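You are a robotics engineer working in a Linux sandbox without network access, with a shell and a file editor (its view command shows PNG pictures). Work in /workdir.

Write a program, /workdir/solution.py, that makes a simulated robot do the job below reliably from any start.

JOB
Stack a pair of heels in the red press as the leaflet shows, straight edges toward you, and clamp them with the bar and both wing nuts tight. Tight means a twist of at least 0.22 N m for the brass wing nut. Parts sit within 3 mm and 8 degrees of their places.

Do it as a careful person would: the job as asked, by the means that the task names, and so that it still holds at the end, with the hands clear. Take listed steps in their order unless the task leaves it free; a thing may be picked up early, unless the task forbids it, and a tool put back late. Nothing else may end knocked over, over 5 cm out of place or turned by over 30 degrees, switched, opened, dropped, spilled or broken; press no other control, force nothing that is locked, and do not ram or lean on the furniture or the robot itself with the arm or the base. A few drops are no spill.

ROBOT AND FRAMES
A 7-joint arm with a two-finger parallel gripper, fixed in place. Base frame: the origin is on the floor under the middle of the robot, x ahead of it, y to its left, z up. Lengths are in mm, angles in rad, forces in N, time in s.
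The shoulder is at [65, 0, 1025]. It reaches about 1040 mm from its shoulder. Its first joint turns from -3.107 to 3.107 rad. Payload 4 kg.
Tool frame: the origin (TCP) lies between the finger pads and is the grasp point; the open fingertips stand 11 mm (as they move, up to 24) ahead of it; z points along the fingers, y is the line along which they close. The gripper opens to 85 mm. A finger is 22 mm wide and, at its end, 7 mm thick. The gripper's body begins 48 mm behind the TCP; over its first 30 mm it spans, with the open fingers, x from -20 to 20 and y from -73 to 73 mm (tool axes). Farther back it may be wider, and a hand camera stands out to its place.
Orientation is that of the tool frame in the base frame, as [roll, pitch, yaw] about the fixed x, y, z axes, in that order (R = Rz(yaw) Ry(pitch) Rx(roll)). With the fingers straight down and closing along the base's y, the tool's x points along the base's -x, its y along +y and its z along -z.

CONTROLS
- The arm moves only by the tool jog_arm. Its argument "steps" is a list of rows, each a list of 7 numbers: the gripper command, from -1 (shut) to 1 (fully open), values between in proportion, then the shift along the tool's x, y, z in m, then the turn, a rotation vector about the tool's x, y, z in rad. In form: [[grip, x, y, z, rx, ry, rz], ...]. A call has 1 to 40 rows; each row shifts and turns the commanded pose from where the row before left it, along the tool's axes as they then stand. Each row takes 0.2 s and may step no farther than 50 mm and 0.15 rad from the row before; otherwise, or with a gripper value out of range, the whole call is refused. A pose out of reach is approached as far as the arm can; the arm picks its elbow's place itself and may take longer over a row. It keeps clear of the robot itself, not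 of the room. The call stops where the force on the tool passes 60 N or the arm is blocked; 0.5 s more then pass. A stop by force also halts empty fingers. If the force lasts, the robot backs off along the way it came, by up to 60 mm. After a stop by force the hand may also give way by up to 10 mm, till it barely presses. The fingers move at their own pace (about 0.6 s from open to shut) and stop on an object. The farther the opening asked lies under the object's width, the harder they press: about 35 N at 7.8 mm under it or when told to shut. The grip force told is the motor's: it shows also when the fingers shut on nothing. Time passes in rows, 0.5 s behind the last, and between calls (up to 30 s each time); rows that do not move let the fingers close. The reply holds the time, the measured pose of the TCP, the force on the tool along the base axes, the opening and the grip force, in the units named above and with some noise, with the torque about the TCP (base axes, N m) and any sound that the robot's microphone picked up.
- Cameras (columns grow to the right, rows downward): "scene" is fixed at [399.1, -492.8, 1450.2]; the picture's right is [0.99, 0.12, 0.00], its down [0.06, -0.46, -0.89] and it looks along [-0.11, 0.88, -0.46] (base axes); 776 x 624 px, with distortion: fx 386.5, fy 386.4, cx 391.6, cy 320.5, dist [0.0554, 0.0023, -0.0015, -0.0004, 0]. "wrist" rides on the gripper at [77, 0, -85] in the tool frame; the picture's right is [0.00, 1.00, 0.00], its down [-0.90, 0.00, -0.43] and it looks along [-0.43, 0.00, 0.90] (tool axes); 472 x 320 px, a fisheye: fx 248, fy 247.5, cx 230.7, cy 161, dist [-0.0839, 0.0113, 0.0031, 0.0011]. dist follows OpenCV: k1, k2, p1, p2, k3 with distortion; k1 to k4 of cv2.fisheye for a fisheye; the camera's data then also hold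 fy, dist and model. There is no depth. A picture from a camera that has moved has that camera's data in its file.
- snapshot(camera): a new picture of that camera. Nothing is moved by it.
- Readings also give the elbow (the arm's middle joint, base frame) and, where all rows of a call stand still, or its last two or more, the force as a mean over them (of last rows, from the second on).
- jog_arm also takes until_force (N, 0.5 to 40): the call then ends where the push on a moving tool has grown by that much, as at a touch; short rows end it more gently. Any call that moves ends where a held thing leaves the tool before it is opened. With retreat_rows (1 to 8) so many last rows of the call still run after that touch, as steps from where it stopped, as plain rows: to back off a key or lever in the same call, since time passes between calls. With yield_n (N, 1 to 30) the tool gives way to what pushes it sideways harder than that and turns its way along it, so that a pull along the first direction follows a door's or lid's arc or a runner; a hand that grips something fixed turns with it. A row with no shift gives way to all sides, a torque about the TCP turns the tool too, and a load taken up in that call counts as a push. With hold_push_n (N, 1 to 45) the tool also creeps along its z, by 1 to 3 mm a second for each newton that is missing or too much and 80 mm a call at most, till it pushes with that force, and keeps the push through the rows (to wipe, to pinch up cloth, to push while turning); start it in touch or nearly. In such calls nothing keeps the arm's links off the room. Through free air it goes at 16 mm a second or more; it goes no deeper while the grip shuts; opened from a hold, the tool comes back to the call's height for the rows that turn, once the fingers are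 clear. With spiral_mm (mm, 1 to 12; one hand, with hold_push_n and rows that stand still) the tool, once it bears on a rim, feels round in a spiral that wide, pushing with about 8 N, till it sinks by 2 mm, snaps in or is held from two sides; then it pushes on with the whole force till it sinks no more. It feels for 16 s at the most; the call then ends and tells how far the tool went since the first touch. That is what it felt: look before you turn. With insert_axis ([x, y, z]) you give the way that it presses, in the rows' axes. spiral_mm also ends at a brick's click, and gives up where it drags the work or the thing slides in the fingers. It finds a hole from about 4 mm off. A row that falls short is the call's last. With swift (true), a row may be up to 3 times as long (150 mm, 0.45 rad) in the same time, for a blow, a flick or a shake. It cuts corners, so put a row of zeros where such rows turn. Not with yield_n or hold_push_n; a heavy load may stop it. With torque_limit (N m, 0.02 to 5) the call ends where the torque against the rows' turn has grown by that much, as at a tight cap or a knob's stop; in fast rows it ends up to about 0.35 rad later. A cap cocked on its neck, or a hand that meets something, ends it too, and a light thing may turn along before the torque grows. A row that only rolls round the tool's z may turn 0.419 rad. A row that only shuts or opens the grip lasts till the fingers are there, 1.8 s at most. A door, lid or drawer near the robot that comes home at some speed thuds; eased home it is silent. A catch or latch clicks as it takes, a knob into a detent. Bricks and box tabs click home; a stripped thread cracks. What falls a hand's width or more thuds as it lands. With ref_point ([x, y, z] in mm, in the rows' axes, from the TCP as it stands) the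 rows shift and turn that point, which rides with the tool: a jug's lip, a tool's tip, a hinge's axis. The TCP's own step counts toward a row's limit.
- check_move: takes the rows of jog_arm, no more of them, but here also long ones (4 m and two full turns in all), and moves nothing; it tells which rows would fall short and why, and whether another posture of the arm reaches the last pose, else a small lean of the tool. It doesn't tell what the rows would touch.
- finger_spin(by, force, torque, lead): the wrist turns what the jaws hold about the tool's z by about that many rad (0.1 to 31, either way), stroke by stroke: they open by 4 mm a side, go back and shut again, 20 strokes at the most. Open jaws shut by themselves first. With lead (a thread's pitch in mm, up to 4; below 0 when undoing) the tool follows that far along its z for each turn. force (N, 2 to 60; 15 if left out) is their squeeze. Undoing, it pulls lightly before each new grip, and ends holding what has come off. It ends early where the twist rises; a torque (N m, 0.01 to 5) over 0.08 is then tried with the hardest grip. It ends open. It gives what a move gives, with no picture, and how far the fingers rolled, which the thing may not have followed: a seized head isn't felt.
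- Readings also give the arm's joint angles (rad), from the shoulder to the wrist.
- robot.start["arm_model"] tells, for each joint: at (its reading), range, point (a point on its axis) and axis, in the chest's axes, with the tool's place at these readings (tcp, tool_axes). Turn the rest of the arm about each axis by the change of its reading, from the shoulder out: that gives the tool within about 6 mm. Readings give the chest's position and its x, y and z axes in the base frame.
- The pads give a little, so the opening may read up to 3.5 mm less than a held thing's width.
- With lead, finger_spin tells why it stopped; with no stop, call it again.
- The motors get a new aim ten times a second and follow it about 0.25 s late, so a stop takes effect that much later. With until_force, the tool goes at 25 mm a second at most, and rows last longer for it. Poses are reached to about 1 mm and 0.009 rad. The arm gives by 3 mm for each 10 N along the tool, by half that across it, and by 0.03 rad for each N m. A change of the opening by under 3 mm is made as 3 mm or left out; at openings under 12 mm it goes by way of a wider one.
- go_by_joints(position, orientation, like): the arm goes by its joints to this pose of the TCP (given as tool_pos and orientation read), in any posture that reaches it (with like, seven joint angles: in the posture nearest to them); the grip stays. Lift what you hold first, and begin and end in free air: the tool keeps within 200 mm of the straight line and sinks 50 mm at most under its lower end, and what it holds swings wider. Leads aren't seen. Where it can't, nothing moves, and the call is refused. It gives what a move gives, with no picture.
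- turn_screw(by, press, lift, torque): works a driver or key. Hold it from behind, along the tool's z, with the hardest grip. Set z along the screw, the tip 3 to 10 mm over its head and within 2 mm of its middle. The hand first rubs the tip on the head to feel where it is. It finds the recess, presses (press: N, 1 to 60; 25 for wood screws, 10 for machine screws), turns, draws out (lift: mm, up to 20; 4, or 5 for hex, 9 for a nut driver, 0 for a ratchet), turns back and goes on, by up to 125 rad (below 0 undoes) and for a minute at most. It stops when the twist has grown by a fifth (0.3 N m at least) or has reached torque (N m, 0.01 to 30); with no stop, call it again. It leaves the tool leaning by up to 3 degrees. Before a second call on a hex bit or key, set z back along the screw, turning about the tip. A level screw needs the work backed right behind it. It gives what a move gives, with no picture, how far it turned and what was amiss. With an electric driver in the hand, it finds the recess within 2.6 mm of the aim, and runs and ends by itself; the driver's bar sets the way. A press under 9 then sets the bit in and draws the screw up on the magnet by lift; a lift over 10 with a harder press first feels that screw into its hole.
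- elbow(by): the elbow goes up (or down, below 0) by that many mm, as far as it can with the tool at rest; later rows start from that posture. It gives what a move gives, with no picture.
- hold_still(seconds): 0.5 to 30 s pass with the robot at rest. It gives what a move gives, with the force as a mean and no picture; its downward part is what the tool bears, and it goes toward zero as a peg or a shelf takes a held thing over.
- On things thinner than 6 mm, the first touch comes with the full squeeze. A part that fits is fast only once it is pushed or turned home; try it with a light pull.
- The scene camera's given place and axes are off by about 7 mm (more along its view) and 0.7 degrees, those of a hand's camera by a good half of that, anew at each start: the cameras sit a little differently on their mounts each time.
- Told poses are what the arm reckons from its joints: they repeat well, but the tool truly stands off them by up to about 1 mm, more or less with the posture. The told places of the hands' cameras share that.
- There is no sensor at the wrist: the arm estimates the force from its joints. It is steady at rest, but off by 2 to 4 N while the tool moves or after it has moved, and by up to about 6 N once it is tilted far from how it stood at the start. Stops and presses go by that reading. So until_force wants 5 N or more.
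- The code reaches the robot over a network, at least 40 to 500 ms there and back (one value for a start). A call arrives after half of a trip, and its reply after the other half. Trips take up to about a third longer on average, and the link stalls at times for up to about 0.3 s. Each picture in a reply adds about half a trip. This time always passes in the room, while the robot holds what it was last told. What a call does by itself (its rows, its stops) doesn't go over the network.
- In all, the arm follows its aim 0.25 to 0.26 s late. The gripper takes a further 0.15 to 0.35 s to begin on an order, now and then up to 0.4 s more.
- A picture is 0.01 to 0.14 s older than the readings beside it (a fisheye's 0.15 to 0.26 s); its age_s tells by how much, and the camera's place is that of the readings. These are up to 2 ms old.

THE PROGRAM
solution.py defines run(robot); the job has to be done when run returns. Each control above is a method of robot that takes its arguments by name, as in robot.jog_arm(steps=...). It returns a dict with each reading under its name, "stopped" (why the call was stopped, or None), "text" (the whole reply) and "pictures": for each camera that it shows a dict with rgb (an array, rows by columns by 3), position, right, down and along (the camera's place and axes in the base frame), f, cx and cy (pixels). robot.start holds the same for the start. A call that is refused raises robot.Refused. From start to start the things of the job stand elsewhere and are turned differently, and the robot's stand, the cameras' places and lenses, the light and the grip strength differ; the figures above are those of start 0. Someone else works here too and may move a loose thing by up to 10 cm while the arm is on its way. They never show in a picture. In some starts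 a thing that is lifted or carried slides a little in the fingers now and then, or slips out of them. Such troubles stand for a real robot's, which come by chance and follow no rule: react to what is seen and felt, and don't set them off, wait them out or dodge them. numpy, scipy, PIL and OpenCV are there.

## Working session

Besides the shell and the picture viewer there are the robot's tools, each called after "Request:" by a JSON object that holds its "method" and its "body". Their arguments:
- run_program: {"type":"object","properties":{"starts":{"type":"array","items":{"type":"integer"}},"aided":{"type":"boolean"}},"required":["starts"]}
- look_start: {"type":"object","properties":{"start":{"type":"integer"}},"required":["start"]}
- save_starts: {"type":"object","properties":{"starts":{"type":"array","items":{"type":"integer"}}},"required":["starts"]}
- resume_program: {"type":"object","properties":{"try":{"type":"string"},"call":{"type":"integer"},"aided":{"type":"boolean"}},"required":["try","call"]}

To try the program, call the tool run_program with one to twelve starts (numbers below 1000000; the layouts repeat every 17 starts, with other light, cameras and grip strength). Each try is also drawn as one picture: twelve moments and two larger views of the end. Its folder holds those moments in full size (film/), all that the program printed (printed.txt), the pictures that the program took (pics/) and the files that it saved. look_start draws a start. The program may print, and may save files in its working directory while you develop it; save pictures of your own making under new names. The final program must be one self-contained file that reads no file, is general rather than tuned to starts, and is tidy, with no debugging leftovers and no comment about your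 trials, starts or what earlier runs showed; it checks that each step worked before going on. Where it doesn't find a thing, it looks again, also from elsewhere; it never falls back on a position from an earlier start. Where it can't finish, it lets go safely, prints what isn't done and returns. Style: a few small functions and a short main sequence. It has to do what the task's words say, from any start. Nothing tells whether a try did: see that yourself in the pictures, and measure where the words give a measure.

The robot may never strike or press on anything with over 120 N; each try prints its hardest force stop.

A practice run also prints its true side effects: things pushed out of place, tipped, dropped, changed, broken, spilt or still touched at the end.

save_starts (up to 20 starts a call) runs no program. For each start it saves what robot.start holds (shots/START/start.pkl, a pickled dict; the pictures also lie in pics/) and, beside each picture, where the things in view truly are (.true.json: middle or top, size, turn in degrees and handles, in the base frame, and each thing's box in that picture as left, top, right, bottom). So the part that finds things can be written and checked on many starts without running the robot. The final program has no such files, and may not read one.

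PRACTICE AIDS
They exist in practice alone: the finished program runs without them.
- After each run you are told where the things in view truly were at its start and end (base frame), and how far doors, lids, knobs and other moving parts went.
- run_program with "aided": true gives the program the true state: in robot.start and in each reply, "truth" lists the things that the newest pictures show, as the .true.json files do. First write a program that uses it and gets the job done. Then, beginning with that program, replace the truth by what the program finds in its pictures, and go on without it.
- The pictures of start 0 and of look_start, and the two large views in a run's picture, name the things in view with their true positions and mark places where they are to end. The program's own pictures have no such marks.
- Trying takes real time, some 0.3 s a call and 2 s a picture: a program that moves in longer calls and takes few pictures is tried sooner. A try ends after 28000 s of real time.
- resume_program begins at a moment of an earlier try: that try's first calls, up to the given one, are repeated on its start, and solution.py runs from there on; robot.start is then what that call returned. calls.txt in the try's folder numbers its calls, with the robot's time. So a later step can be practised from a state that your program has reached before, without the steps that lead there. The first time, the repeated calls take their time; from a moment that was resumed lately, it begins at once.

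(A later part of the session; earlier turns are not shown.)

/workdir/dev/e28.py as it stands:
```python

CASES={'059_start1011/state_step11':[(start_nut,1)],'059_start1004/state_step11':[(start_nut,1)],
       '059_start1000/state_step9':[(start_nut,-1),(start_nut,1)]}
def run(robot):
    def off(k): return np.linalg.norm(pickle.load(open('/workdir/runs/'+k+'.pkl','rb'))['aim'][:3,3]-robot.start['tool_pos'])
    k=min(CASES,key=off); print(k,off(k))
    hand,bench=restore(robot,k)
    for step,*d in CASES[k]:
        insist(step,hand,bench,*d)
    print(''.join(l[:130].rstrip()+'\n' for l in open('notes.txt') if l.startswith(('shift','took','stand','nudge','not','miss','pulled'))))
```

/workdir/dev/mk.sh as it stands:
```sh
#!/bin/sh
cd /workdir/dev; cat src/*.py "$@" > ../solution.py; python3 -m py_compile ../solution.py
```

```bash
cd /workdir/dev && sed -i "s#^CASES=.*#CASES={'064_start1012/state_trouble526':[(start_nut,1)],#" e28.py && ./mk.sh dbg.py e28.py
```

```text
(no output)
```

Request:
{"method": "resume_program", "body": {"try": "064_start1012", "call": 526}}

```text
start 1012: the program ran to its end; ended at 1110 s after 82 calls; force stops 0; side effects: none; picture: runs/065_start1012/film.png
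truly, at the start (base frame, mm): cream heel lift middle [378.0, 639.0, 744.0], turned 73.0 degrees; cream heel lift middle [524.0, 199.0, 744.0], turned -110.0 degrees; orange heel lift middle [467.0, 283.0, 744.0], turned 177.0 degrees; orange heel lift middle [256.0, 767.0, 744.0], turned 109.0 degrees; brown heel lift middle [201.0, 589.0, 744.0], turned -55.0 degrees; brown heel lift middle [620.0, 365.0, 744.0], turned 165.0 degrees; black top piece middle [584.0, 454.0, 744.0], turned 45.0 degrees; black top piece middle [188.0, 448.0, 744.0], turned -41.0 degrees; press bar middle [342.0, 410.0, 746.0], turned 143.0 degrees; brass wing nut middle [302.0, 587.0, 748.0], turned 6.0 degrees; brass wing nut middle [453.0, 521.0, 748.0], turned 105.0 degrees
truly, at the end (base frame, mm): cream heel lift middle [428.0, 450.0, 756.0], turned -45.0 degrees; cream heel lift middle [373.0, 505.0, 756.0], turned -45.0 degrees; orange heel lift middle [372.0, 505.0, 764.0], turned -45.0 degrees; orange heel lift middle [426.0, 450.0, 764.0], turned -45.0 degrees; brown heel lift middle [371.0, 505.0, 772.0], turned -45.0 degrees; brown heel lift middle [427.0, 449.0, 772.0], turned -45.0 degrees; black top piece middle [426.0, 448.0, 780.0], turned -45.0 degrees; black top piece middle [370.0, 504.0, 780.0], turned -45.0 degrees; press bar middle [398.0, 477.0, 790.0], turned 135.0 degrees; brass wing nut middle [466.0, 408.0, 813.0], turned 85.0 degrees; brass wing nut middle [330.0, 544.0, 807.0], turned 167.0 degrees; heel leaflet middle [606.0, 667.0, 873.0], turned -45.0 degrees
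064_start1012/state_trouble526 0.10000000000002274
start_nut (1,): no nut part was found that can be taken
  call 529
shift nut yaw 1.57 w 38 lean 0 [ 25.96 -45.29] [  -0. -100.] 1.5 10
took nut level 0.0 gap 25.9 38 at [  28.  -55.   20.   89.   17. -176.] 1026.7
took nut level -1.66 gap 38.1 38 at [   5. -108.    9.   90.   21. -114.] 1050.5
stand [  -0. -135.] 3.14 -0.0 [50, 50, 50, 50, 50, 50, 50, 50, 50, 50] [-0.55  0.06  3.24 21.04  2.93 81.85] 1065.2
took nut level -0.92 gap 16.8 17.0 at [  -4. -135.   -0.    0.    0.   84.] 1088.8
pulled 0.0 [2.5, 1.4, 0.9] stopped in row 11: the force on the tool changed b
```

```bash
cd /workdir/dev && cp -r src src_066 && ./mk.sh dbg.py
```

```text
(no output)
```

Request:
{"method": "run_program", "body": {"starts": [1024,1025,1026,1027,1028,1029,1030,1031,1032,1033,1034,1035]}}

```text
start 1024: the program ran to its end; ended at 1425 s after 729 calls; force stops 0; side effects: none; picture: runs/066_start1024/film.png
truly, at the start (base frame, mm): cream heel lift middle [380.0, 525.0, 744.0], turned 105.0 degrees; cream heel lift middle [523.0, 77.0, 744.0], turned 95.0 degrees; orange heel lift middle [445.0, 144.0, 744.0], turned -84.0 degrees; orange heel lift middle [330.0, 643.0, 744.0], turned 55.0 degrees; brown heel lift middle [184.0, 367.0, 744.0], turned -63.0 degrees; brown heel lift middle [686.0, 228.0, 744.0], turned -160.0 degrees; black top piece middle [546.0, 219.0, 744.0], turned -115.0 degrees; black top piece middle [228.0, 442.0, 744.0], turned 24.0 degrees; press bar middle [292.0, 230.0, 746.0], turned -48.0 degrees; brass wing nut middle [620.0, 187.0, 748.0], turned -95.0 degrees; brass wing nut middle [373.0, 271.0, 748.0], turned -39.0 degrees
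truly, at the end (base frame, mm): cream heel lift middle [372.0, 364.0, 756.0], turned -45.0 degrees; cream heel lift middle [427.0, 309.0, 756.0], turned -45.0 degrees; orange heel lift middle [372.0, 364.0, 764.0], turned -45.0 degrees; orange heel lift middle [428.0, 308.0, 764.0], turned -45.0 degrees; brown heel lift middle [371.0, 364.0, 772.0], turned -45.0 degrees; brown heel lift middle [427.0, 308.0, 772.0], turned -45.0 degrees; black top piece middle [370.0, 362.0, 780.0], turned -45.0 degrees; black top piece middle [426.0, 307.0, 780.0], turned -45.0 degrees; press bar middle [398.0, 335.0, 790.0], turned 135.0 degrees; brass wing nut middle [466.0, 267.0, 806.0], turned 112.0 degrees; brass wing nut middle [330.0, 402.0, 806.0], turned -135.0 degrees; heel leaflet middle [626.0, 507.0, 873.0], turned -45.0 degrees
not there brown
Done: both heels are stacked and clamped.

start 1025: the program ran to its end; ended at 1310 s after 648 calls; force stops 0; side effects: none; picture: runs/066_start1025/film.png
truly, at the start (base frame, mm): cream heel lift middle [165.0, 583.0, 744.0], turned 99.0 degrees; cream heel lift middle [609.0, 354.0, 744.0], turned 126.0 degrees; orange heel lift middle [344.0, 233.0, 744.0], turned -98.0 degrees; orange heel lift middle [82.0, 701.0, 744.0], turned -179.0 degrees; brown heel lift middle [24.0, 545.0, 744.0], turned -143.0 degrees; brown heel lift middle [420.0, 295.0, 744.0], turned 64.0 degrees; black top piece middle [471.0, 212.0, 744.0], turned -51.0 degrees; black top piece middle [213.0, 755.0, 744.0], turned -119.0 degrees; press bar middle [186.0, 383.0, 746.0], turned 146.0 degrees; brass wing nut middle [459.0, 409.0, 748.0], turned -108.0 degrees; brass wing nut middle [272.0, 617.0, 748.0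], turned 146.0 degrees; heel leaflet middle [502.0, 623.0, 873.0], turned -45.0 degrees
truly, at the end (base frame, mm): cream heel lift middle [321.0, 415.0, 756.0], turned -45.0 degrees; brown heel lift middle [265.0, 470.0, 772.0], turned -45.0 degrees; brown heel lift middle [321.0, 414.0, 772.0], turned -45.0 degrees; black top piece middle [264.0, 469.0, 780.0], turned -46.0 degrees; black top piece middle [320.0, 413.0, 780.0], turned -45.0 degrees; press bar middle [292.0, 442.0, 790.0], turned 135.0 degrees; brass wing nut middle [224.0, 508.0, 806.0], turned -95.0 degrees; brass wing nut middle [360.0, 373.0, 806.0], turned 78.0 degrees; heel leaflet middle [502.0, 623.0, 873.0], turned -45.0 degrees
Done: both heels are stacked and clamped.

start 1026: the program ran to its end; ended at 1283 s after 747 calls; force stops 0; side effects: none; picture: runs/066_start1026/film.png
truly, at the start (base frame, mm): cream heel lift middle [304.0, 466.0, 744.0], turned -79.0 degrees; cream heel lift middle [542.0, 152.0, 744.0], turned -67.0 degrees; orange heel lift middle [463.0, 89.0, 744.0], turned -97.0 degrees; orange heel lift middle [193.0, 587.0, 744.0], turned -7.0 degrees; brown heel lift middle [222.0, 416.0, 744.0], turned 50.0 degrees; brown heel lift middle [686.0, 144.0, 744.0], turned -26.0 degrees; black top piece middle [626.0, 273.0, 744.0], turned -134.0 degrees; black top piece middle [353.0, 594.0, 744.0], turned 86.0 degrees; press bar middle [348.0, 214.0, 746.0], turned -66.0 degrees; brass wing nut middle [476.0, 421.0, 748.0], turned 83.0 degrees; brass wing nut middle [532.0, 337.0, 748.0], turned 134.0 degrees
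truly, at the end (base frame, mm): cream heel lift middle [463.0, 273.0, 756.0], turned -45.0 degrees; cream heel lift middle [408.0, 329.0, 756.0], turned -45.0 degrees; orange heel lift middle [408.0, 328.0, 764.0], turned -45.0 degrees; orange heel lift middle [462.0, 273.0, 764.0], turned -45.0 degrees; brown heel lift middle [462.0, 272.0, 772.0], turned -46.0 degrees; brown heel lift middle [406.0, 328.0, 772.0], turned -45.0 degrees; black top piece middle [407.0, 327.0, 780.0], turned -45.0 degrees; black top piece middle [462.0, 272.0, 780.0], turned -45.0 degrees; press bar middle [433.0, 299.0, 790.0], turned -45.0 degrees; brass wing nut middle [501.0, 231.0, 806.0], turned -109.0 degrees; brass wing nut middle [366.0, 367.0, 806.0], turned 94.0 degrees; heel leaflet middle [627.0, 493.0, 873.0], turned -45.0 degrees
stack ('orange', 1): the part slipped out of the fingers
  call 121
stack ('bar', -1): the part slipped out of the fingers
  call 276
Done: both heels are stacked and clamped.

start 1027: the program ran to its end; ended at 1499 s after 828 calls; force stops 0; side effects: none; picture: runs/066_start1027/film.png
truly, at the start (base frame, mm): cream heel lift middle [332.0, 704.0, 744.0], turned 66.0 degrees; cream heel lift middle [485.0, 154.0, 744.0], turned 65.0 degrees; orange heel lift middle [414.0, 232.0, 744.0], turned 31.0 degrees; orange heel lift middle [287.0, 594.0, 744.0], turned -28.0 degrees; brown heel lift middle [184.0, 697.0, 744.0], turned -39.0 degrees; brown heel lift middle [529.0, 337.0, 744.0], turned 122.0 degrees; black top piece middle [571.0, 242.0, 744.0], turned -164.0 degrees; black top piece middle [495.0, 524.0, 744.0], turned 177.0 degrees; press bar middle [272.0, 406.0, 746.0], turned -27.0 degrees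; brass wing nut middle [389.0, 645.0, 748.0], turned 118.0 degrees; brass wing nut middle [539.0, 437.0, 748.0], turned -35.0 degrees
truly, at the end (base frame, mm): cream heel lift middle [427.0, 451.0, 756.0], turned -45.0 degrees; cream heel lift middle [372.0, 505.0, 756.0], turned -45.0 degrees; orange heel lift middle [427.0, 450.0, 764.0], turned -45.0 degrees; orange heel lift middle [372.0, 505.0, 764.0], turned -45.0 degrees; brown heel lift middle [426.0, 450.0, 772.0], turned -45.0 degrees; brown heel lift middle [372.0, 504.0, 772.0], turned -45.0 degrees; black top piece middle [426.0, 449.0, 780.0], turned -45.0 degrees; black top piece middle [371.0, 504.0, 780.0], turned -45.0 degrees; press bar middle [398.0, 477.0, 790.0], turned -45.0 degrees; brass wing nut middle [466.0, 408.0, 806.0], turned -173.0 degrees; brass wing nut middle [330.0, 544.0, 806.0], turned 137.0 degrees; heel leaflet middle [592.0, 670.0, 873.0], turned -45.0 degrees
not there nut
Done: both heels are stacked and clamped.

start 1028: the program ran to its end; ended at 1158 s after 647 calls; force stops 0; side effects: none; picture: runs/066_start1028/film.png
truly, at the start (base frame, mm): cream heel lift middle [571.0, 147.0, 744.0], turned -26.0 degrees; cream heel lift middle [411.0, -111.0, 744.0], turned -177.0 degrees; orange heel lift middle [310.0, -70.0, 744.0], turned 32.0 degrees; orange heel lift middle [576.0, 264.0, 744.0], turned 96.0 degrees; brown heel lift middle [369.0, 82.0, 744.0], turned -62.0 degrees; brown heel lift middle [443.0, -198.0, 744.0], turned -160.0 degrees; black top piece middle [523.0, -106.0, 744.0], turned -112.0 degrees; black top piece middle [442.0, 326.0, 744.0], turned 88.0 degrees; press bar middle [287.0, 267.0, 746.0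], turned -90.0 degrees; brass wing nut middle [325.0, -1.0, 748.0], turned -169.0 degrees; brass wing nut middle [392.0, 174.0, 748.0], turned 48.0 degrees; heel leaflet middle [742.0, 105.0, 873.0], turned -90.0 degrees
truly, at the end (base frame, mm): cream heel lift middle [470.0, 144.0, 756.0], turned -90.0 degrees; cream heel lift middle [470.0, 66.0, 756.0], turned -90.0 degrees; orange heel lift middle [470.0, 66.0, 764.0], turned -90.0 degrees; orange heel lift middle [470.0, 144.0, 764.0], turned -90.0 degrees; brown heel lift middle [470.0, 144.0, 772.0], turned -90.0 degrees; brown heel lift middle [469.0, 66.0, 772.0], turned -90.0 degrees; black top piece middle [469.0, 144.0, 780.0], turned -90.0 degrees; black top piece middle [468.0, 66.0, 780.0], turned -89.0 degrees; press bar middle [469.0, 105.0, 790.0], turned -90.0 degrees; brass wing nut middle [468.0, 9.0, 806.0], turned -22.0 degrees; brass wing nut middle [468.0, 201.0, 806.0], turned -143.0 degrees; heel leaflet middle [742.0, 105.0, 873.0], turned -90.0 degrees
spiral
Done: both heels are stacked and clamped.

start 1029: the program ran to its end; ended at 1461 s after 741 calls; force stops 0; side effects: none; picture: runs/066_start1029/film.png
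truly, at the start (base frame, mm): cream heel lift middle [378.0, 639.0, 744.0], turned 73.0 degrees; cream heel lift middle [524.0, 199.0, 744.0], turned -110.0 degrees; orange heel lift middle [467.0, 283.0, 744.0], turned 177.0 degrees; orange heel lift middle [256.0, 767.0, 744.0], turned 109.0 degrees; brown heel lift middle [201.0, 589.0, 744.0], turned -55.0 degrees; brown heel lift middle [620.0, 365.0, 744.0], turned 165.0 degrees; black top piece middle [584.0, 454.0, 744.0], turned 45.0 degrees; black top piece middle [188.0, 448.0, 744.0], turned -41.0 degrees; press bar middle [342.0, 410.0, 746.0], turned 143.0 degrees; brass wing nut middle [302.0, 587.0, 748.0], turned 6.0 degrees; brass wing nut middle [453.0, 521.0, 748.0], turned 105.0 degrees; red lasting pin middle [-4.0, 771.0, 764.0], turned -45.0 degrees
truly, at the end (base frame, mm): cream heel lift middle [427.0, 451.0, 756.0], turned -44.0 degrees; orange heel lift middle [372.0, 506.0, 764.0], turned -45.0 degrees; orange heel lift middle [427.0, 449.0, 764.0], turned -45.0 degrees; brown heel lift middle [371.0, 505.0, 772.0], turned -45.0 degrees; brown heel lift middle [427.0, 449.0, 772.0], turned -45.0 degrees; black top piece middle [426.0, 449.0, 780.0], turned -45.0 degrees; black top piece middle [370.0, 504.0, 780.0], turned -45.0 degrees; press bar middle [398.0, 476.0, 790.0], turned 135.0 degrees; brass wing nut middle [466.0, 408.0, 806.0], turned -41.0 degrees; brass wing nut middle [330.0, 544.0, 806.0], turned 5.0 degrees; heel leaflet middle [606.0, 667.0, 873.0], turned -45.0 degrees
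not workable nut [ -0.06  63.54  12.29 119.22  -2.98 143.15]
Done: both heels are stacked and clamped.

start 1030: the program ran to its end; ended at 1182 s after 654 calls; force stops 0; side effects: none; picture: runs/066_start1030/film.png
truly, at the start (base frame, mm): cream heel lift middle [170.0, 597.0, 744.0], turned 97.0 degrees; cream heel lift middle [753.0, 220.0, 744.0], turned 125.0 degrees; orange heel lift middle [572.0, 96.0, 744.0], turned 27.0 degrees; orange heel lift middle [229.0, 423.0, 744.0], turned 137.0 degrees; brown heel lift middle [272.0, 653.0, 744.0], turned 14.0 degrees; brown heel lift middle [680.0, 124.0, 744.0], turned -142.0 degrees; black top piece middle [613.0, 184.0, 744.0], turned -29.0 degrees; black top piece middle [348.0, 467.0, 744.0], turned -153.0 degrees; press bar middle [358.0, 327.0, 746.0], turned -47.0 degrees; brass wing nut middle [607.0, 333.0, 748.0], turned -148.0 degrees; brass wing nut middle [512.0, 432.0, 748.0], turned -8.0 degrees; heel leaflet middle [644.0, 520.0, 873.0], turned -41.0 degrees
truly, at the end (base frame, mm): cream heel lift middle [498.0, 309.0, 756.0], turned -45.0 degrees; cream heel lift middle [444.0, 364.0, 756.0], turned -45.0 degrees; orange heel lift middle [498.0, 309.0, 764.0], turned -45.0 degrees; orange heel lift middle [443.0, 363.0, 764.0], turned -45.0 degrees; brown heel lift middle [497.0, 308.0, 772.0], turned -45.0 degrees; brown heel lift middle [442.0, 362.0, 772.0], turned -45.0 degrees; black top piece middle [497.0, 307.0, 780.0], turned -45.0 degrees; black top piece middle [441.0, 362.0, 780.0], turned -45.0 degrees; press bar middle [469.0, 334.0, 790.0], turned -45.0 degrees; brass wing nut middle [537.0, 267.0, 806.0], turned 164.0 degrees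; brass wing nut middle [401.0, 402.0, 806.0], turned -177.0 degrees; heel leaflet middle [644.0, 520.0, 873.0], turned -41.0 degrees
Done: both heels are stacked and clamped.

start 1031: the program ran to its end; ended at 1306 s after 710 calls; force stops 0; side effects: none; picture: runs/066_start1031/film.png
truly, at the start (base frame, mm): cream heel lift middle [254.0, 713.0, 744.0], turned -106.0 degrees; cream heel lift middle [446.0, 181.0, 744.0], turned 146.0 degrees; orange heel lift middle [516.0, 307.0, 744.0], turned 53.0 degrees; orange heel lift middle [69.0, 602.0, 744.0], turned 3.0 degrees; brown heel lift middle [149.0, 487.0, 744.0], turned 48.0 degrees; brown heel lift middle [554.0, 213.0, 744.0], turned 55.0 degrees; black top piece middle [512.0, 456.0, 744.0], turned 54.0 degrees; black top piece middle [102.0, 757.0, 744.0], turned -36.0 degrees; press bar middle [310.0, 312.0, 746.0], turned 126.0 degrees; brass wing nut middle [226.0, 612.0, 748.0], turned -172.0 degrees; brass wing nut middle [357.0, 547.0, 748.0], turned -3.0 degrees; red lasting pin middle [-39.0, 736.0, 764.0], turned -45.0 degrees; red lasting pin middle [-14.0, 761.0, 764.0], turned -45.0 degrees; red lasting pin middle [-62.0, 759.0, 764.0], turned -45.0 degrees; red lasting pin middle [-37.0, 783.0, 764.0], turned -45.0 degrees; red lasting pin middle [-84.0, 781.0, 764.0], turned -45.0 degrees
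truly, at the end (base frame, mm): cream heel lift middle [393.0, 415.0, 756.0], turned -45.0 degrees; cream heel lift middle [337.0, 470.0, 756.0], turned -45.0 degrees; orange heel lift middle [392.0, 415.0, 764.0], turned -45.0 degrees; orange heel lift middle [337.0, 470.0, 764.0], turned -45.0 degrees; brown heel lift middle [336.0, 469.0, 772.0], turned -46.0 degrees; brown heel lift middle [391.0, 414.0, 772.0], turned -45.0 degrees; black top piece middle [335.0, 468.0, 780.0], turned -45.0 degrees; black top piece middle [390.0, 413.0, 780.0], turned -45.0 degrees; press bar middle [363.0, 441.0, 790.0], turned -45.0 degrees; brass wing nut middle [295.0, 508.0, 806.0], turned -137.0 degrees; brass wing nut middle [431.0, 373.0, 806.0], turned 102.0 degrees; heel leaflet middle [556.0, 634.0, 873.0], turned -45.0 degrees
Done: both heels are stacked and clamped.

start 1032: the program ran to its end; ended at 1315 s after 701 calls; force stops 0; side effects: none; picture: runs/066_start1032/film.png
truly, at the start (base frame, mm): cream heel lift middle [139.0, 480.0, 744.0], turned -141.0 degrees; cream heel lift middle [492.0, 251.0, 744.0], turned -177.0 degrees; orange heel lift middle [541.0, 159.0, 744.0], turned -51.0 degrees; orange heel lift middle [233.0, 698.0, 744.0], turned 43.0 degrees; brown heel lift middle [94.0, 582.0, 744.0], turned 143.0 degrees; brown heel lift middle [659.0, 296.0, 744.0], turned -45.0 degrees; black top piece middle [498.0, 463.0, 744.0], turned 5.0 degrees; black top piece middle [316.0, 656.0, 744.0], turned 171.0 degrees; press bar middle [259.0, 335.0, 746.0], turned 130.0 degrees; brass wing nut middle [279.0, 578.0, 748.0], turned -104.0 degrees; brass wing nut middle [321.0, 362.0, 748.0], turned 141.0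 degrees
truly, at the end (base frame, mm): cream heel lift middle [427.0, 380.0, 756.0], turned -45.0 degrees; cream heel lift middle [373.0, 435.0, 756.0], turned -45.0 degrees; orange heel lift middle [372.0, 434.0, 764.0], turned -45.0 degrees; orange heel lift middle [427.0, 379.0, 764.0], turned -45.0 degrees; brown heel lift middle [427.0, 379.0, 772.0], turned -45.0 degrees; brown heel lift middle [372.0, 434.0, 772.0], turned -45.0 degrees; black top piece middle [371.0, 433.0, 780.0], turned -45.0 degrees; black top piece middle [426.0, 378.0, 780.0], turned -46.0 degrees; press bar middle [398.0, 405.0, 790.0], turned -45.0 degrees; brass wing nut middle [466.0, 337.0, 806.0], turned -67.0 degrees; brass wing nut middle [330.0, 473.0, 806.0], turned 46.0 degrees; heel leaflet middle [589.0, 596.0, 873.0], turned -45.0 degrees
stack ('black', 1): the part slipped out of the fingers
  call 249
stack ('bar', -1): no bar part was found that can be taken
  call 287
Done: both heels are stacked and clamped.

start 1033: the program ran to its end; ended at 1594 s after 840 calls; force stops 0; side effects: none; picture: runs/066_start1033/film.png
truly, at the start (base frame, mm): cream heel lift middle [539.0, 312.0, 744.0], turned 146.0 degrees; cream heel lift middle [441.0, -83.0, 744.0], turned 6.0 degrees; orange heel lift middle [618.0, -227.0, 744.0], turned 153.0 degrees; orange heel lift middle [369.0, 143.0, 744.0], turned 151.0 degrees; brown heel lift middle [347.0, 297.0, 744.0], turned 163.0 degrees; brown heel lift middle [636.0, 78.0, 744.0], turned -13.0 degrees; black top piece middle [580.0, -93.0, 744.0], turned 125.0 degrees; black top piece middle [437.0, 268.0, 744.0], turned 109.0 degrees; press bar middle [337.0, -107.0, 746.0], turned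 -87.0 degrees; brass wing nut middle [592.0, 179.0, 748.0], turned -79.0 degrees; brass wing nut middle [418.0, 28.0, 748.0], turned -87.0 degrees; red lasting pin middle [443.0, 548.0, 764.0], turned -90.0 degrees; red lasting pin middle [478.0, 548.0, 764.0], turned -90.0 degrees; red lasting pin middle [443.0, 580.0, 764.0], turned -90.0 degrees
truly, at the end (base frame, mm): cream heel lift middle [521.0, 93.0, 756.0], turned -90.0 degrees; cream heel lift middle [520.0, 16.0, 756.0], turned -90.0 degrees; orange heel lift middle [520.0, 16.0, 764.0], turned -90.0 degrees; orange heel lift middle [520.0, 94.0, 764.0], turned -90.0 degrees; brown heel lift middle [520.0, 94.0, 772.0], turned 90.0 degrees; brown heel lift middle [520.0, 15.0, 772.0], turned -90.0 degrees; black top piece middle [519.0, 93.0, 780.0], turned -90.0 degrees; black top piece middle [519.0, 16.0, 780.0], turned -90.0 degrees; press bar middle [518.0, 55.0, 790.0], turned -90.0 degrees; brass wing nut middle [518.0, -41.0, 806.0], turned 3.0 degrees; brass wing nut middle [518.0, 151.0, 806.0], turned -145.0 degrees; heel leaflet middle [791.0, 63.0, 873.0], turned -92.0 degrees
stack ('cream', 1): the part slipped out of the fingers
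  call 82
stack ('cream', 1): the part slipped out of the fingers
  call 111
not there orange
stack ('brown', -1): the part slipped out of the fingers
  call 250
stack ('brown', -1): the part slipped out of the fingers
  call 279
Done: both heels are stacked and clamped.

start 1034: the program ran to its end; ended at 1196 s after 689 calls; force stops 0; side effects: none; picture: runs/066_start1034/film.png
truly, at the start (base frame, mm): cream heel lift middle [212.0, 603.0, 744.0], turned 86.0 degrees; cream heel lift middle [613.0, 102.0, 744.0], turned -116.0 degrees; orange heel lift middle [498.0, 195.0, 744.0], turned 94.0 degrees; orange heel lift middle [250.0, 437.0, 744.0], turned 121.0 degrees; brown heel lift middle [421.0, 502.0, 744.0], turned -140.0 degrees; brown heel lift middle [644.0, 341.0, 744.0], turned -31.0 degrees; black top piece middle [697.0, 250.0, 744.0], turned -49.0 degrees; black top piece middle [351.0, 638.0, 744.0], turned -143.0 degrees; press bar middle [342.0, 278.0, 746.0], turned -45.0 degrees; brass wing nut middle [335.0, 370.0, 748.0], turned 101.0 degrees; brass wing nut middle [469.0, 115.0, 748.0], turned -51.0 degrees
truly, at the end (base frame, mm): cream heel lift middle [463.0, 345.0, 756.0], turned -45.0 degrees; cream heel lift middle [408.0, 400.0, 756.0], turned -45.0 degrees; orange heel lift middle [407.0, 399.0, 764.0], turned -45.0 degrees; orange heel lift middle [463.0, 344.0, 764.0], turned -45.0 degrees; brown heel lift middle [407.0, 399.0, 772.0], turned -45.0 degrees; brown heel lift middle [462.0, 343.0, 772.0], turned -45.0 degrees; black top piece middle [406.0, 397.0, 780.0], turned -45.0 degrees; black top piece middle [462.0, 342.0, 780.0], turned -45.0 degrees; press bar middle [434.0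, 370.0, 790.0], turned -45.0 degrees; brass wing nut middle [501.0, 302.0, 806.0], turned 111.0 degrees; brass wing nut middle [366.0, 438.0, 806.0], turned -126.0 degrees; heel leaflet middle [639.0, 565.0, 873.0], turned -45.0 degrees
not workable nut [ 205.74 -145.33    8.47   90.      0.44   -6.02]
nudge nut [-75.91 -77.34   8.47  90.     4.11 145.28] [ -99.63  -69.44   26.89 -180.      0.   -112.63] [-48.87 -90.6   26.89]
Done: both heels are stacked and clamped.

start 1035: the program ran to its end; ended at 1612 s after 921 calls; force stops 0; side effects: none; picture: runs/066_start1035/film.png
truly, at the start (base frame, mm): cream heel lift middle [324.0, 635.0, 744.0], turned -155.0 degrees; cream heel lift middle [463.0, 201.0, 744.0], turned -143.0 degrees; orange heel lift middle [510.0, 314.0, 744.0], turned -103.0 degrees; orange heel lift middle [231.0, 593.0, 744.0], turned -31.0 degrees; brown heel lift middle [273.0, 717.0, 744.0], turned 96.0 degrees; brown heel lift middle [524.0, 469.0, 744.0], turned -29.0 degrees; black top piece middle [613.0, 369.0, 744.0], turned 174.0 degrees; black top piece middle [361.0, 788.0, 744.0], turned -144.0 degrees; press bar middle [311.0, 351.0, 746.0], turned -28.0 degrees; brass wing nut middle [294.0, 490.0, 748.0], turned 144.0 degrees; brass wing nut middle [567.0, 254.0, 748.0], turned 88.0 degrees
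truly, at the end (base frame, mm): cream heel lift middle [428.0, 451.0, 756.0], turned -45.0 degrees; cream heel lift middle [372.0, 505.0, 756.0], turned -45.0 degrees; orange heel lift middle [372.0, 504.0, 764.0], turned -46.0 degrees; orange heel lift middle [427.0, 449.0, 764.0], turned -45.0 degrees; brown heel lift middle [426.0, 450.0, 772.0], turned -45.0 degrees; brown heel lift middle [371.0, 505.0, 772.0], turned -45.0 degrees; black top piece middle [371.0, 504.0, 780.0], turned -45.0 degrees; black top piece middle [426.0, 449.0, 780.0], turned -45.0 degrees; press bar middle [398.0, 476.0, 790.0], turned -45.0 degrees; brass wing nut middle [466.0, 408.0, 806.0], turned -139.0 degrees; brass wing nut middle [330.0, 544.0, 806.0], turned -92.0 degrees; heel leaflet middle [597.0, 631.0, 873.0], turned -42.0 degrees
stack ('cream', -1): the part slipped out of the fingers
  call 65
stack ('cream', -1): the cream part is not in the fingers
  call 94
not workable cream [-45.8   -0.17  27.2   -2.56   7.95  -0.89]
stack ('cream', -1): the cream part is not in the fingers
  call 126
not workable cream [-46.35  -0.77  25.85  -3.38   6.2   -1.19]
not workable cream [-36.45  -0.38  17.92  -0.57  -3.89   0.23]
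stack ('black', 1): the part slipped out of the fingers
  call 393
nudge nut [ -81.94  -73.64    8.69   90.     -0.73 -170.45] [-117.63  -63.35   27.18  180.      0.     89.94] [-62.63 -63.4   27.1
Done: both heels are stacked and clamped.
```

```bash
cd /workdir; ls; ls runs/066_start1033; cat runs/066_start1033/notes.txt | head -150
```

```text
__pycache__
dev
pics
runs
shots
solution.py
start0
calls.txt
film
film.png
log.txt
notes.txt
pics
printed.txt
solution.py
state_step0.pkl
state_step1.pkl
state_step10.pkl
state_step11.pkl
state_step12.pkl
state_step13.pkl
state_step14.pkl
state_step2.pkl
state_step3.pkl
state_step4.pkl
state_step5.pkl
state_step6.pkl
state_step7.pkl
state_step8.pkl
state_step9.pkl
state_trouble111.pkl
state_trouble250.pkl
state_trouble279.pkl
state_trouble82.pkl
v001_find_press.pkl
v002_calibrate.pkl
v003_calibrate.pkl
v004_calibrate.pkl
v005_calibrate.pkl
v006_calibrate.pkl
v007_calibrate.pkl
v008_calibrate.pkl
v009_calibrate.pkl
v010_calibrate.pkl
v011_survey.pkl
v012_survey.pkl
v013_survey.pkl
v014_survey.pkl
v015_close_in.pkl
v016_look_again.pkl
v017_line_up.pkl
v018_line_up.pkl
v019_close_in.pkl
v020_look_again.pkl
v021_survey.pkl
v022_survey.pkl
v023_survey.pkl
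v024_survey.pkl
v025_close_in.pkl
v026_look_again.pkl
v027_survey.pkl
v028_survey.pkl
v029_survey.pkl
v030_survey.pkl
v031_close_in.pkl
v032_look_again.pkl
v033_close_in.pkl
v034_look_again.pkl
v035_line_up.pkl
v036_line_up.pkl
v037_close_in.pkl
v038_look_again.pkl
v039_line_up.pkl
v040_line_up.pkl
v041_line_up.pkl
v042_line_up.pkl
v043_close_in.pkl
v044_look_again.pkl
v045_close_in.pkl
v046_close_in.pkl
v047_look_again.pkl
v048_close_in.pkl
v049_look_again.pkl
v050_line_up.pkl
v051_line_up.pkl
v052_close_in.pkl
v053_look_again.pkl
v054_survey.pkl
v055_survey.pkl
v056_survey.pkl
v057_survey.pkl
v058_close_in.pkl
v059_look_again.pkl
v060_survey.pkl
v061_survey.pkl
v062_survey.pkl
v063_survey.pkl
v064_close_in.pkl
v065_look_again.pkl
v066_line_up.pkl
v067_line_up.pkl
v068_close_in.pkl
v069_look_again.pkl
v070_close_in.pkl
v071_look_again.pkl
v072_line_up.pkl
v073_line_up.pkl
v074_close_in.pkl
v075_look_again.pkl
v076_line_up.pkl
v077_line_up.pkl
v078_close_in.pkl
v079_look_again.pkl
v080_line_up.pkl
v081_line_up.pkl
v082_close_in.pkl
v083_look_again.pkl
v084_line_up.pkl
v085_line_up.pkl
v086_close_in.pkl
v087_look_again.pkl
v088_look_again.pkl
v089_close_in.pkl
v090_look_again.pkl
v091_look_again.pkl
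v092_close_in.pkl
v093_look_again.pkl
v094_line_up.pkl
v095_line_up.pkl
v096_see_nut.pkl
v097_see_nut.pkl
v098_close_in.pkl
v099_look_again.pkl
v100_look_again.pkl
v101_close_in.pkl
v102_look_again.pkl
v103_look_again.pkl
v104_close_in.pkl
v105_look_again.pkl
v106_line_up.pkl
v107_line_up.pkl
v108_see_nut.pkl
v109_see_nut.pkl
v110_see_nut.pkl
v111_see_nut.pkl
v112_see_nut.pkl
v113_see_nut.pkl
v114_see_nut.pkl
v115_see_nut.pkl
v116_see_nut.pkl
v117_see_nut.pkl
[('cream', 141, -77), ('cream', -257, 23), ('orange', -90, -148), ('orange', 280, 101), ('brown', -241, -171), ('brown', -21, 118), ('black', -214, -81), ('black', 147, 63), ('bar', 162, -181), ('nut', -124, 74), ('nut', 27, -100)]
KEEP step0 46 78.2
near cream 0.97 [ 0.12  0.12 -0.01  0.    0.   -0.04]
took cream level 0.38 gap 58.7 59.0 at [-260.   22.    0.    0.    0. -124.] 101.7
 load 1.0 1.0 [0.34 0.48 0.04] [ 0.47  0.47 -0.14  0.1   0.06 -0.03]
 line_up off [ 0.92 -0.14 44.5  -0.01  0.11 -0.22] lag [0.67 0.4 ]
 load 1.0 1.0 [0.33 0.69 0.04] [ 0.47  0.68 -0.16 -0.01  0.06 -0.04]
 line_up off [ 0.15  0.16 36.32 -0.11  0.1  -0.21] lag [0.71 0.66]
down cream -1 [ 0.24  0.56  0.72 -0.11  0.1  -0.21] [1.4, 1.3, 1.5] 119.9
KEEP step1 67 122.4
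near cream 0.96 [-0.12 -0.1  -0.03  0.    0.   -0.06]
took cream level 0.07 gap 58.7 59.0 at [140. -77.  -0.   0.   0.  96.] 147.3
KEEP trouble82 82 148.8
near cream 0.97 [-0.04  0.08 -0.04  0.    0.   -0.09]
took cream level 0.11 gap 58.7 59.0 at [142. -76.  -0.   0.   0.  96.] 197.9
KEEP trouble111 111 202.7
shift cream yaw 0 w 59.0 lean 0 [ 62.41 -67.01] [ 120. -100.] 1.5 10
near cream 0.97 [-1.45  0.47  2.48  0.3   0.66 -0.17]
took cream level 0.0 gap 58.7 59.0 at [ 64. -67.   9.   8.  -2.  14.] 266.5
near cream 0.97 [ 0.21 -0.07 -0.05  0.    0.   -0.08]
took cream level 0.12 gap 58.7 59.0 at [120. -98.  -0.   0.   0.  44.] 297.0
 load 0.95 0.97 [-0.21  0.44  0.1 ] [-0.37  0.42 -0.11 -0.06  0.25 -0.14]
 line_up off [ 0.47  0.3  43.52 -0.04 -0.22  0.05] lag [0.44 0.42]
 load 0.98 0.98 [-0.17  0.54  0.13] [-0.28  0.53 -0.02  0.03  0.1  -0.12]
 line_up off [-0.24 -0.24 35.54  0.04 -0.31  0.1 ] lag [0.73 0.11]
down cream 1 [ 0.06 -0.44  0.24  0.04 -0.31  0.04] [1.7, 0.7, 0.0] 312.8
KEEP step2 164 315.3
near orange 0.99 [ 0.23 -0.05 -0.06  0.    0.    0.11]
took orange level 0.23 gap 57.6 57.5 at [ -90. -148.   -0.    0.    0. -119.] 333.3
 load 0.98 0.97 [ 0.51  0.21 -0.45] [ 1.01  0.19 -1.12  0.04 -0.04  0.08]
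 line_up off [ 0.    0.13 37.18 -0.06  0.45 -0.08] lag [ 0.54 -0.45]
 load 0.97 0.97 [ 0.49  0.58 -0.15] [ 0.76  0.56 -0.51  0.1  -0.04  0.2 ]
 line_up off [ 0.57  0.75 29.22  0.19 -0.46  0.01] lag [-0.01 -0.09]
 load 0.98 0.98 [ 0.47  0.6  -0.27] [ 0.79  0.58 -0.7   0.12 -0.07  0.2 ]
 line_up off [-0.27 -0.71 28.89 -0.11 -0.23  0.01] lag [ 0.52 -0.38]
 load 0.97 0.97 [ 0.67  0.86 -0.24] [ 1.03  0.84 -0.71 -0.11 -0.03  0.14]
 line_up off [ 0.19  0.45 29.27 -0.35 -0.15 -0.03] lag [ 0.09 -0.43]
down orange -1 [ 0.21  0.51  0.16 -0.18  0.08  0.08] [1.0, 2.4, 0.8] 356.6
KEEP step3 191 359.1
shift orange yaw 0 w 57.5 lean 0 [280.36 100.79] [270.  40.] 4 25
near orange 0.09 [-1.77  0.52 -0.    0.    0.   -2.45]
shift orange yaw 1.57 w 57.0 lean 0 [280.28 101.08] [270.  40.] 4 25
not there orange
shift orange yaw 0 w 57.5 lean 0 [212.88 100.32] [270. 110.] 4 25
near orange 1.0 [ 0.21  0.19 -0.03  0.    0.    0.23]
took orange level 0.47 gap 57.6 57.5 at [ 213.  100.   -0.    0.    0. -119.] 406.4
near orange 0.97 [ 0.28 -0.29 -0.09 -0.   -0.    0.11]
took orange level -0.17 gap 57.2 57.5 at [ 270.  110.    1.   -0.    0. -149.] 436.3
 load 0.98 0.98 [ 0.6   0.65 -0.34] [ 0.27  0.65 -0.82  0.12 -0.31 -0.37]
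 line_up off [ 0.48  0.86 36.24 -0.11 -0.56 -0.26] lag [ 0.2  -0.18]
 load 0.87 0.88 [ 0.22  0.9  -0.07] [ 0.03  0.88 -0.33  0.04 -0.12 -0.33]
 line_up off [-0.4  -0.15 28.55  0.14  0.15 -0.25] lag [ 0.3 -0.2]
down orange 1 [-0.5   0.45  0.35  0.14  0.15 -0.25] [0.6, -0.3, 0.5] 458.5
KEEP step4 238 461.1
near brown 0.99 [-0.   -0.2  -0.03  0.    0.   -0.13]
took brown level 0.35 gap 56.0 56.0 at [-243. -171.   -0.    0.    0. -107.] 479.5
KEEP trouble250 250 486.5
near brown 0.97 [ 0.53  0.03 -0.07  0.    0.   -0.04]
took brown level 0.27 gap 55.7 56.0 at [-130. -101.   -0.    0.    0. -155.] 541.0
KEEP trouble279 279 547.1
near brown 0.97 [ 0.09 -0.18 -0.06  0.    0.   -0.18]
took brown level 0.27 gap 56.0 56.0 at [-127. -102.   -0.    0.    0.   -9.] 603.6
 load 0.97 0.98 [ 0.1   0.58 -0.27] [ 0.43  0.55 -0.71 -0.1  -0.   -0.08]
 line_up off [ 0.46  0.47 28.93 -0.11  0.36 -0.33] lag [0.31 0.4 ]
 load 0.97 0.97 [-0.01  0.41 -0.25] [ 0.34  0.36 -0.73 -0.06  0.02 -0.06]
 line_up off [-0.33 -0.27 21.22  0.01  0.42 -0.31] lag [0.5 0.3]
down brown -1 [-0.01 -0.13  0.21  0.13  0.37 -0.2 ] [1.7, -0.2, -0.3] 616.4
KEEP step5 317 618.8
shift brown yaw 1.57 w 54.0 lean 0 [-21.22 117.99] [ 30. 110.] 4 25
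near brown 0.97 [-0.32  0.07 -0.04  0.    0.    0.04]
took brown level 0.31 gap 54.0 54.0 at [-22. 117.  -0.   0.   0.  77.] 643.6
near brown 0.99 [-0.14  0.19 -0.06  0.   -0.    0.18]
took brown level -0.14 gap 56.0 56.0 at [ 30. 111.   0.  -0.  -0. 137.] 673.1
 load 0.9 0.92 [-0.83  0.55 -0.13] [-1.22  0.51 -0.67 -0.03  0.35  0.1 ]
 line_up off [-1.02  1.18 28.86 -0.03 -0.17  0.17] lag [-0.4 -0.5]
 load 0.98 0.98 [-0.66  0.6  -0.06] [-0.96  0.57 -0.45 -0.15  0.39 -0.  ]
 line_up off [ 0.46  0.1  20.97 -0.26 -0.09  0.05] lag [-0.3  -0.08]
down brown 1 [ 0.66  0.3  -0.03 -0.26 -0.09  0.05] [2.4, -2.0, 1.0] 690.4
KEEP step6 353 692.8
near black 0.92 [ 0.07 -0.05 -0.03  0.    0.    0.42]
took black level 0.32 gap 52.1 54.5 at [ 147.   62.   -0.    0.    0. -145.] 710.2
 load 0.95 0.95 [ 0.27  0.74 -0.07] [ 0.4   0.73 -0.23  0.04  0.16 -0.42]
 line_up off [ 0.67  0.78 20.59  0.11  0.39 -0.6 ] lag [0.18 0.35]
 load 0.93 0.93 [ 0.43  0.56 -0.15] [ 1.09  0.49 -1.    0.18 -0.36 -0.28]
 line_up off [ 0.34 -0.09 13.3   0.26  0.45 -0.11] lag [0.15 0.76]
down black -1 [ 0.38  0.11  0.2   0.26  0.33 -0.11] [0.9, -1.0, 0.2] 726.8
KEEP step7 374 729.0
near black 0.96 [ 0.11 -0.02 -0.05  0.    0.   -0.03]
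took black level 0.33 gap 52.1 54.5 at [-214.  -81.   -0.    0.    0. -161.] 745.1
 load 0.98 0.98 [ 0.59  0.6  -0.16] [ 0.44  0.58 -0.37 -0.13 -0.11 -0.14]
 line_up off [ 0.52  1.62 21.1  -0.32 -0.55 -0.19] lag [-0.98 -0.46]
 load 0.93 0.93 [ 0.78  0.91 -0.15] [ 0.13  0.9  -0.98 -0.12  0.42  0.01]
 line_up off [ 0.48  0.02 13.   -0.1  -0.1  -0.1 ] lag [-0.62 -0.15]
down black 1 [-0.22  0.31  0.2  -0.1  -0.1  -0.1 ] [1.4, 0.1, 0.6] 764.0
KEEP step8 396 766.4
near bar 0.91 [-0.02  0.12 -0.11  0.    0.    0.03]
took bar level 0.27 gap 34.0 34 at [ 163. -181.   -0.    0.    0.    3.] 787.0
 load 0.96 0.96 [-0.22  0.38 -0.16] [-0.3   0.32 -0.84 -0.08 -0.05 -0.08]
 line_up off [-0.86  0.19 33.93 -0.21 -0.66  0.15] lag [ 0.36 -0.78]
 load 1.0 1.0 [-0.07  0.29 -0.21] [-0.14  0.29 -0.82 -0.08 -0.36 -0.06]
 line_up off [ 0.01 -0.58 26.07  0.04 -0.41  0.05] lag [ 0.9  -0.73]
down bar -1 [-0.04 -0.22  0.39 -0.02 -0.52 -0.01] [1.8, -0.2, -1.9] 801.2
KEEP step9 417 803.4
shift nut yaw 4.71 w 38 lean 0 [  27.64 -103.15] [ -30. -100.] 4 25
near nut 0.75 [-0.32 -0.26  0.3  -0.13  0.32  0.63]
near nut 0.68 [ 0.3   0.16 -0.33  0.03 -0.09  1.09]
took nut level -0.27 gap 38.0 38 at [ 27. -93.   8.  90.  20.   4.] 830.4
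near nut 0.78 [-0.1  -0.12 -0.21  0.05 -0.13  0.76]
near nut 0.72 [ 0.31  0.29  0.74  1.09 -4.59  7.79]
took nut level -0.37 gap 38.0 38 at [ -33. -108.    8.   90.   13.  154.] 865.0
stand [180. -30.] 0 0.01 [50, 50, 50, 50, 50, 50, 50, 50, 50, 50] [ -0.38   0.09   4.01  21.86  -3.66 -93.76] 880.0
near nut 0.83 [ 0.09 -0.11 -0.01  0.    0.    0.28]
took nut level -0.02 gap 16.7 17.0 at [184. -28.  -0.   0.   0. -94.] 902.7
 load 0.7 0.75 [ 0.85  0.09 -0.4 ] [ 2.94  0.05 -2.86  0.1  -0.7  -0.02]
 line_up off [ 1.07  0.14 20.68 -0.27  0.32 -0.09] lag [0.38 0.16]
 load 0.73 0.78 [ 0.94  0.38 -0.36] [ 2.49  0.41 -2.24  0.37 -0.32  0.15]
 line_up off [-0.02 -0.14 12.84  0.29 -0.3   0.36] lag [ 0.61 -0.12]
touch [ 0.18  0.06  7.24  0.29 -0.3   0.36] [-0.051, 0.754, -0.613, 1.662, 0.543, 0.906, 0.792]
wound [  -0.32   -0.94    6.75    0.01   -0.42 -113.77] [-1.3, 0.2, 9.2] None
pulled 0.0 [1.0, 1.4, -1.8] stopped in row 11: the force on the tool changed b
KEEP step10 476 927.9
nut -1 0.81 [-95.8   -0.12  50.3   -0.    -0.    66.21] 934.7
 turned 0.0 34.7 -0.01/17 -0.08/17 -0.06/17 -0.14/17 -0.21/17 -0.07/17 0.06/17 -0.05/16 -0.17/16 -0.13/16 -0.02/16 -0.19/16
nut -1 0.82 [-95.91  -0.13  43.63   0.     0.   136.08] 1071.2
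KEEP step11 543 1071.2
shift nut yaw 4.71 w 38 lean 0 [-124.71   73.64] [-180.   75.] 4 25
near nut 0.85 [ 0.2   0.24  0.03  0.03 -1.43 -3.26]
near nut 0.77 [-0.    0.16 -0.41  0.    0.21  1.8 ]
took nut level -0.46 gap 38.0 38 at [-127.   84.    9.   90.   -1.   11.] 1100.0
near nut 0.85 [ 0.35 -0.32  0.42 -0.37 -1.   -1.7 ]
near nut 0.81 [-0.04  0.17  0.21  0.2   0.51  0.63]
took nut level -1.14 gap 38.0 38 at [-174.   84.    9.   90.  -21.  -52.] 1132.6
stand [180. -30.] 0 0.0 [50, 50, 50, 50, 50, 50, 50, 50, 50, 50] [  1.07  -1.5    3.1   21.31  -3.07 -80.43] 1147.4
near nut 0.89 [ 0.33 -0.24 -0.01  0.    0.   -0.13]
took nut level -0.04 gap 16.7 17.0 at [185. -31.  -0.   0.   0. -85.] 1170.0
 load 0.83 0.85 [ 0.64 -0.43 -0.39] [ 1.61 -0.43 -1.71 -0.09 -0.53 -0.5 ]
 line_up off [ 0.19 -1.55 21.56  0.03 -0.07 -0.39] lag [-1.03  0.43]
 load 0.84 0.91 [ 0.14 -0.58 -0.36] [ 1.09 -0.45 -1.59  0.59 -0.57  0.52]
 line_up off [-0.04  0.45 14.33 -0.01 -0.01  0.17] lag [-0.39 -0.22]
touch [-0.23 -0.15  7.03 -0.01 -0.01  0.17] [0.298, 0.677, 0.609, 1.777, -0.503, 0.852, -1.025]
wound [ -0.53   0.75   6.83   0.04  -0.12 -89.79] [-0.5, 0.6, 8.4] None
pulled 0.0 [1.3, -0.3, -1.3] stopped in row 10: the force on the tool changed b
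KEEP step12 602 1193.0
nut 1 0.89 [95.73 -0.14 50.3   0.   -0.   91.05] 1210.8
 turned 0.0 34.7 0.02/17 -0.01/17 -0.03/17 -0.27/17 -0.15/17 -0.10/17 -0.02/17 0.05/17 -0.08/17 0.08/17 -0.07/17 -0.08/17
nut 1 0.89 [ 95.89  -0.18  43.67   0.    -0.   145.55] 1343.5
KEEP step13 672 1343.5
nut -1 0.78 [-95.92  -0.11  43.75   0.    -0.   135.94] 1352.7
 turned 0.01 34.6 0.18/17 0.07/17 0.03/17 -0.10/17 0.06/17 0.01/17 -0.02/17 -0.17/17 -0.01/17 0.07/17 0.09/17 -0.02/17 -0.04/17
nut 1 0.88 [ 95.88  -0.17  43.65   0.     0.   145.52] 1379.7
```

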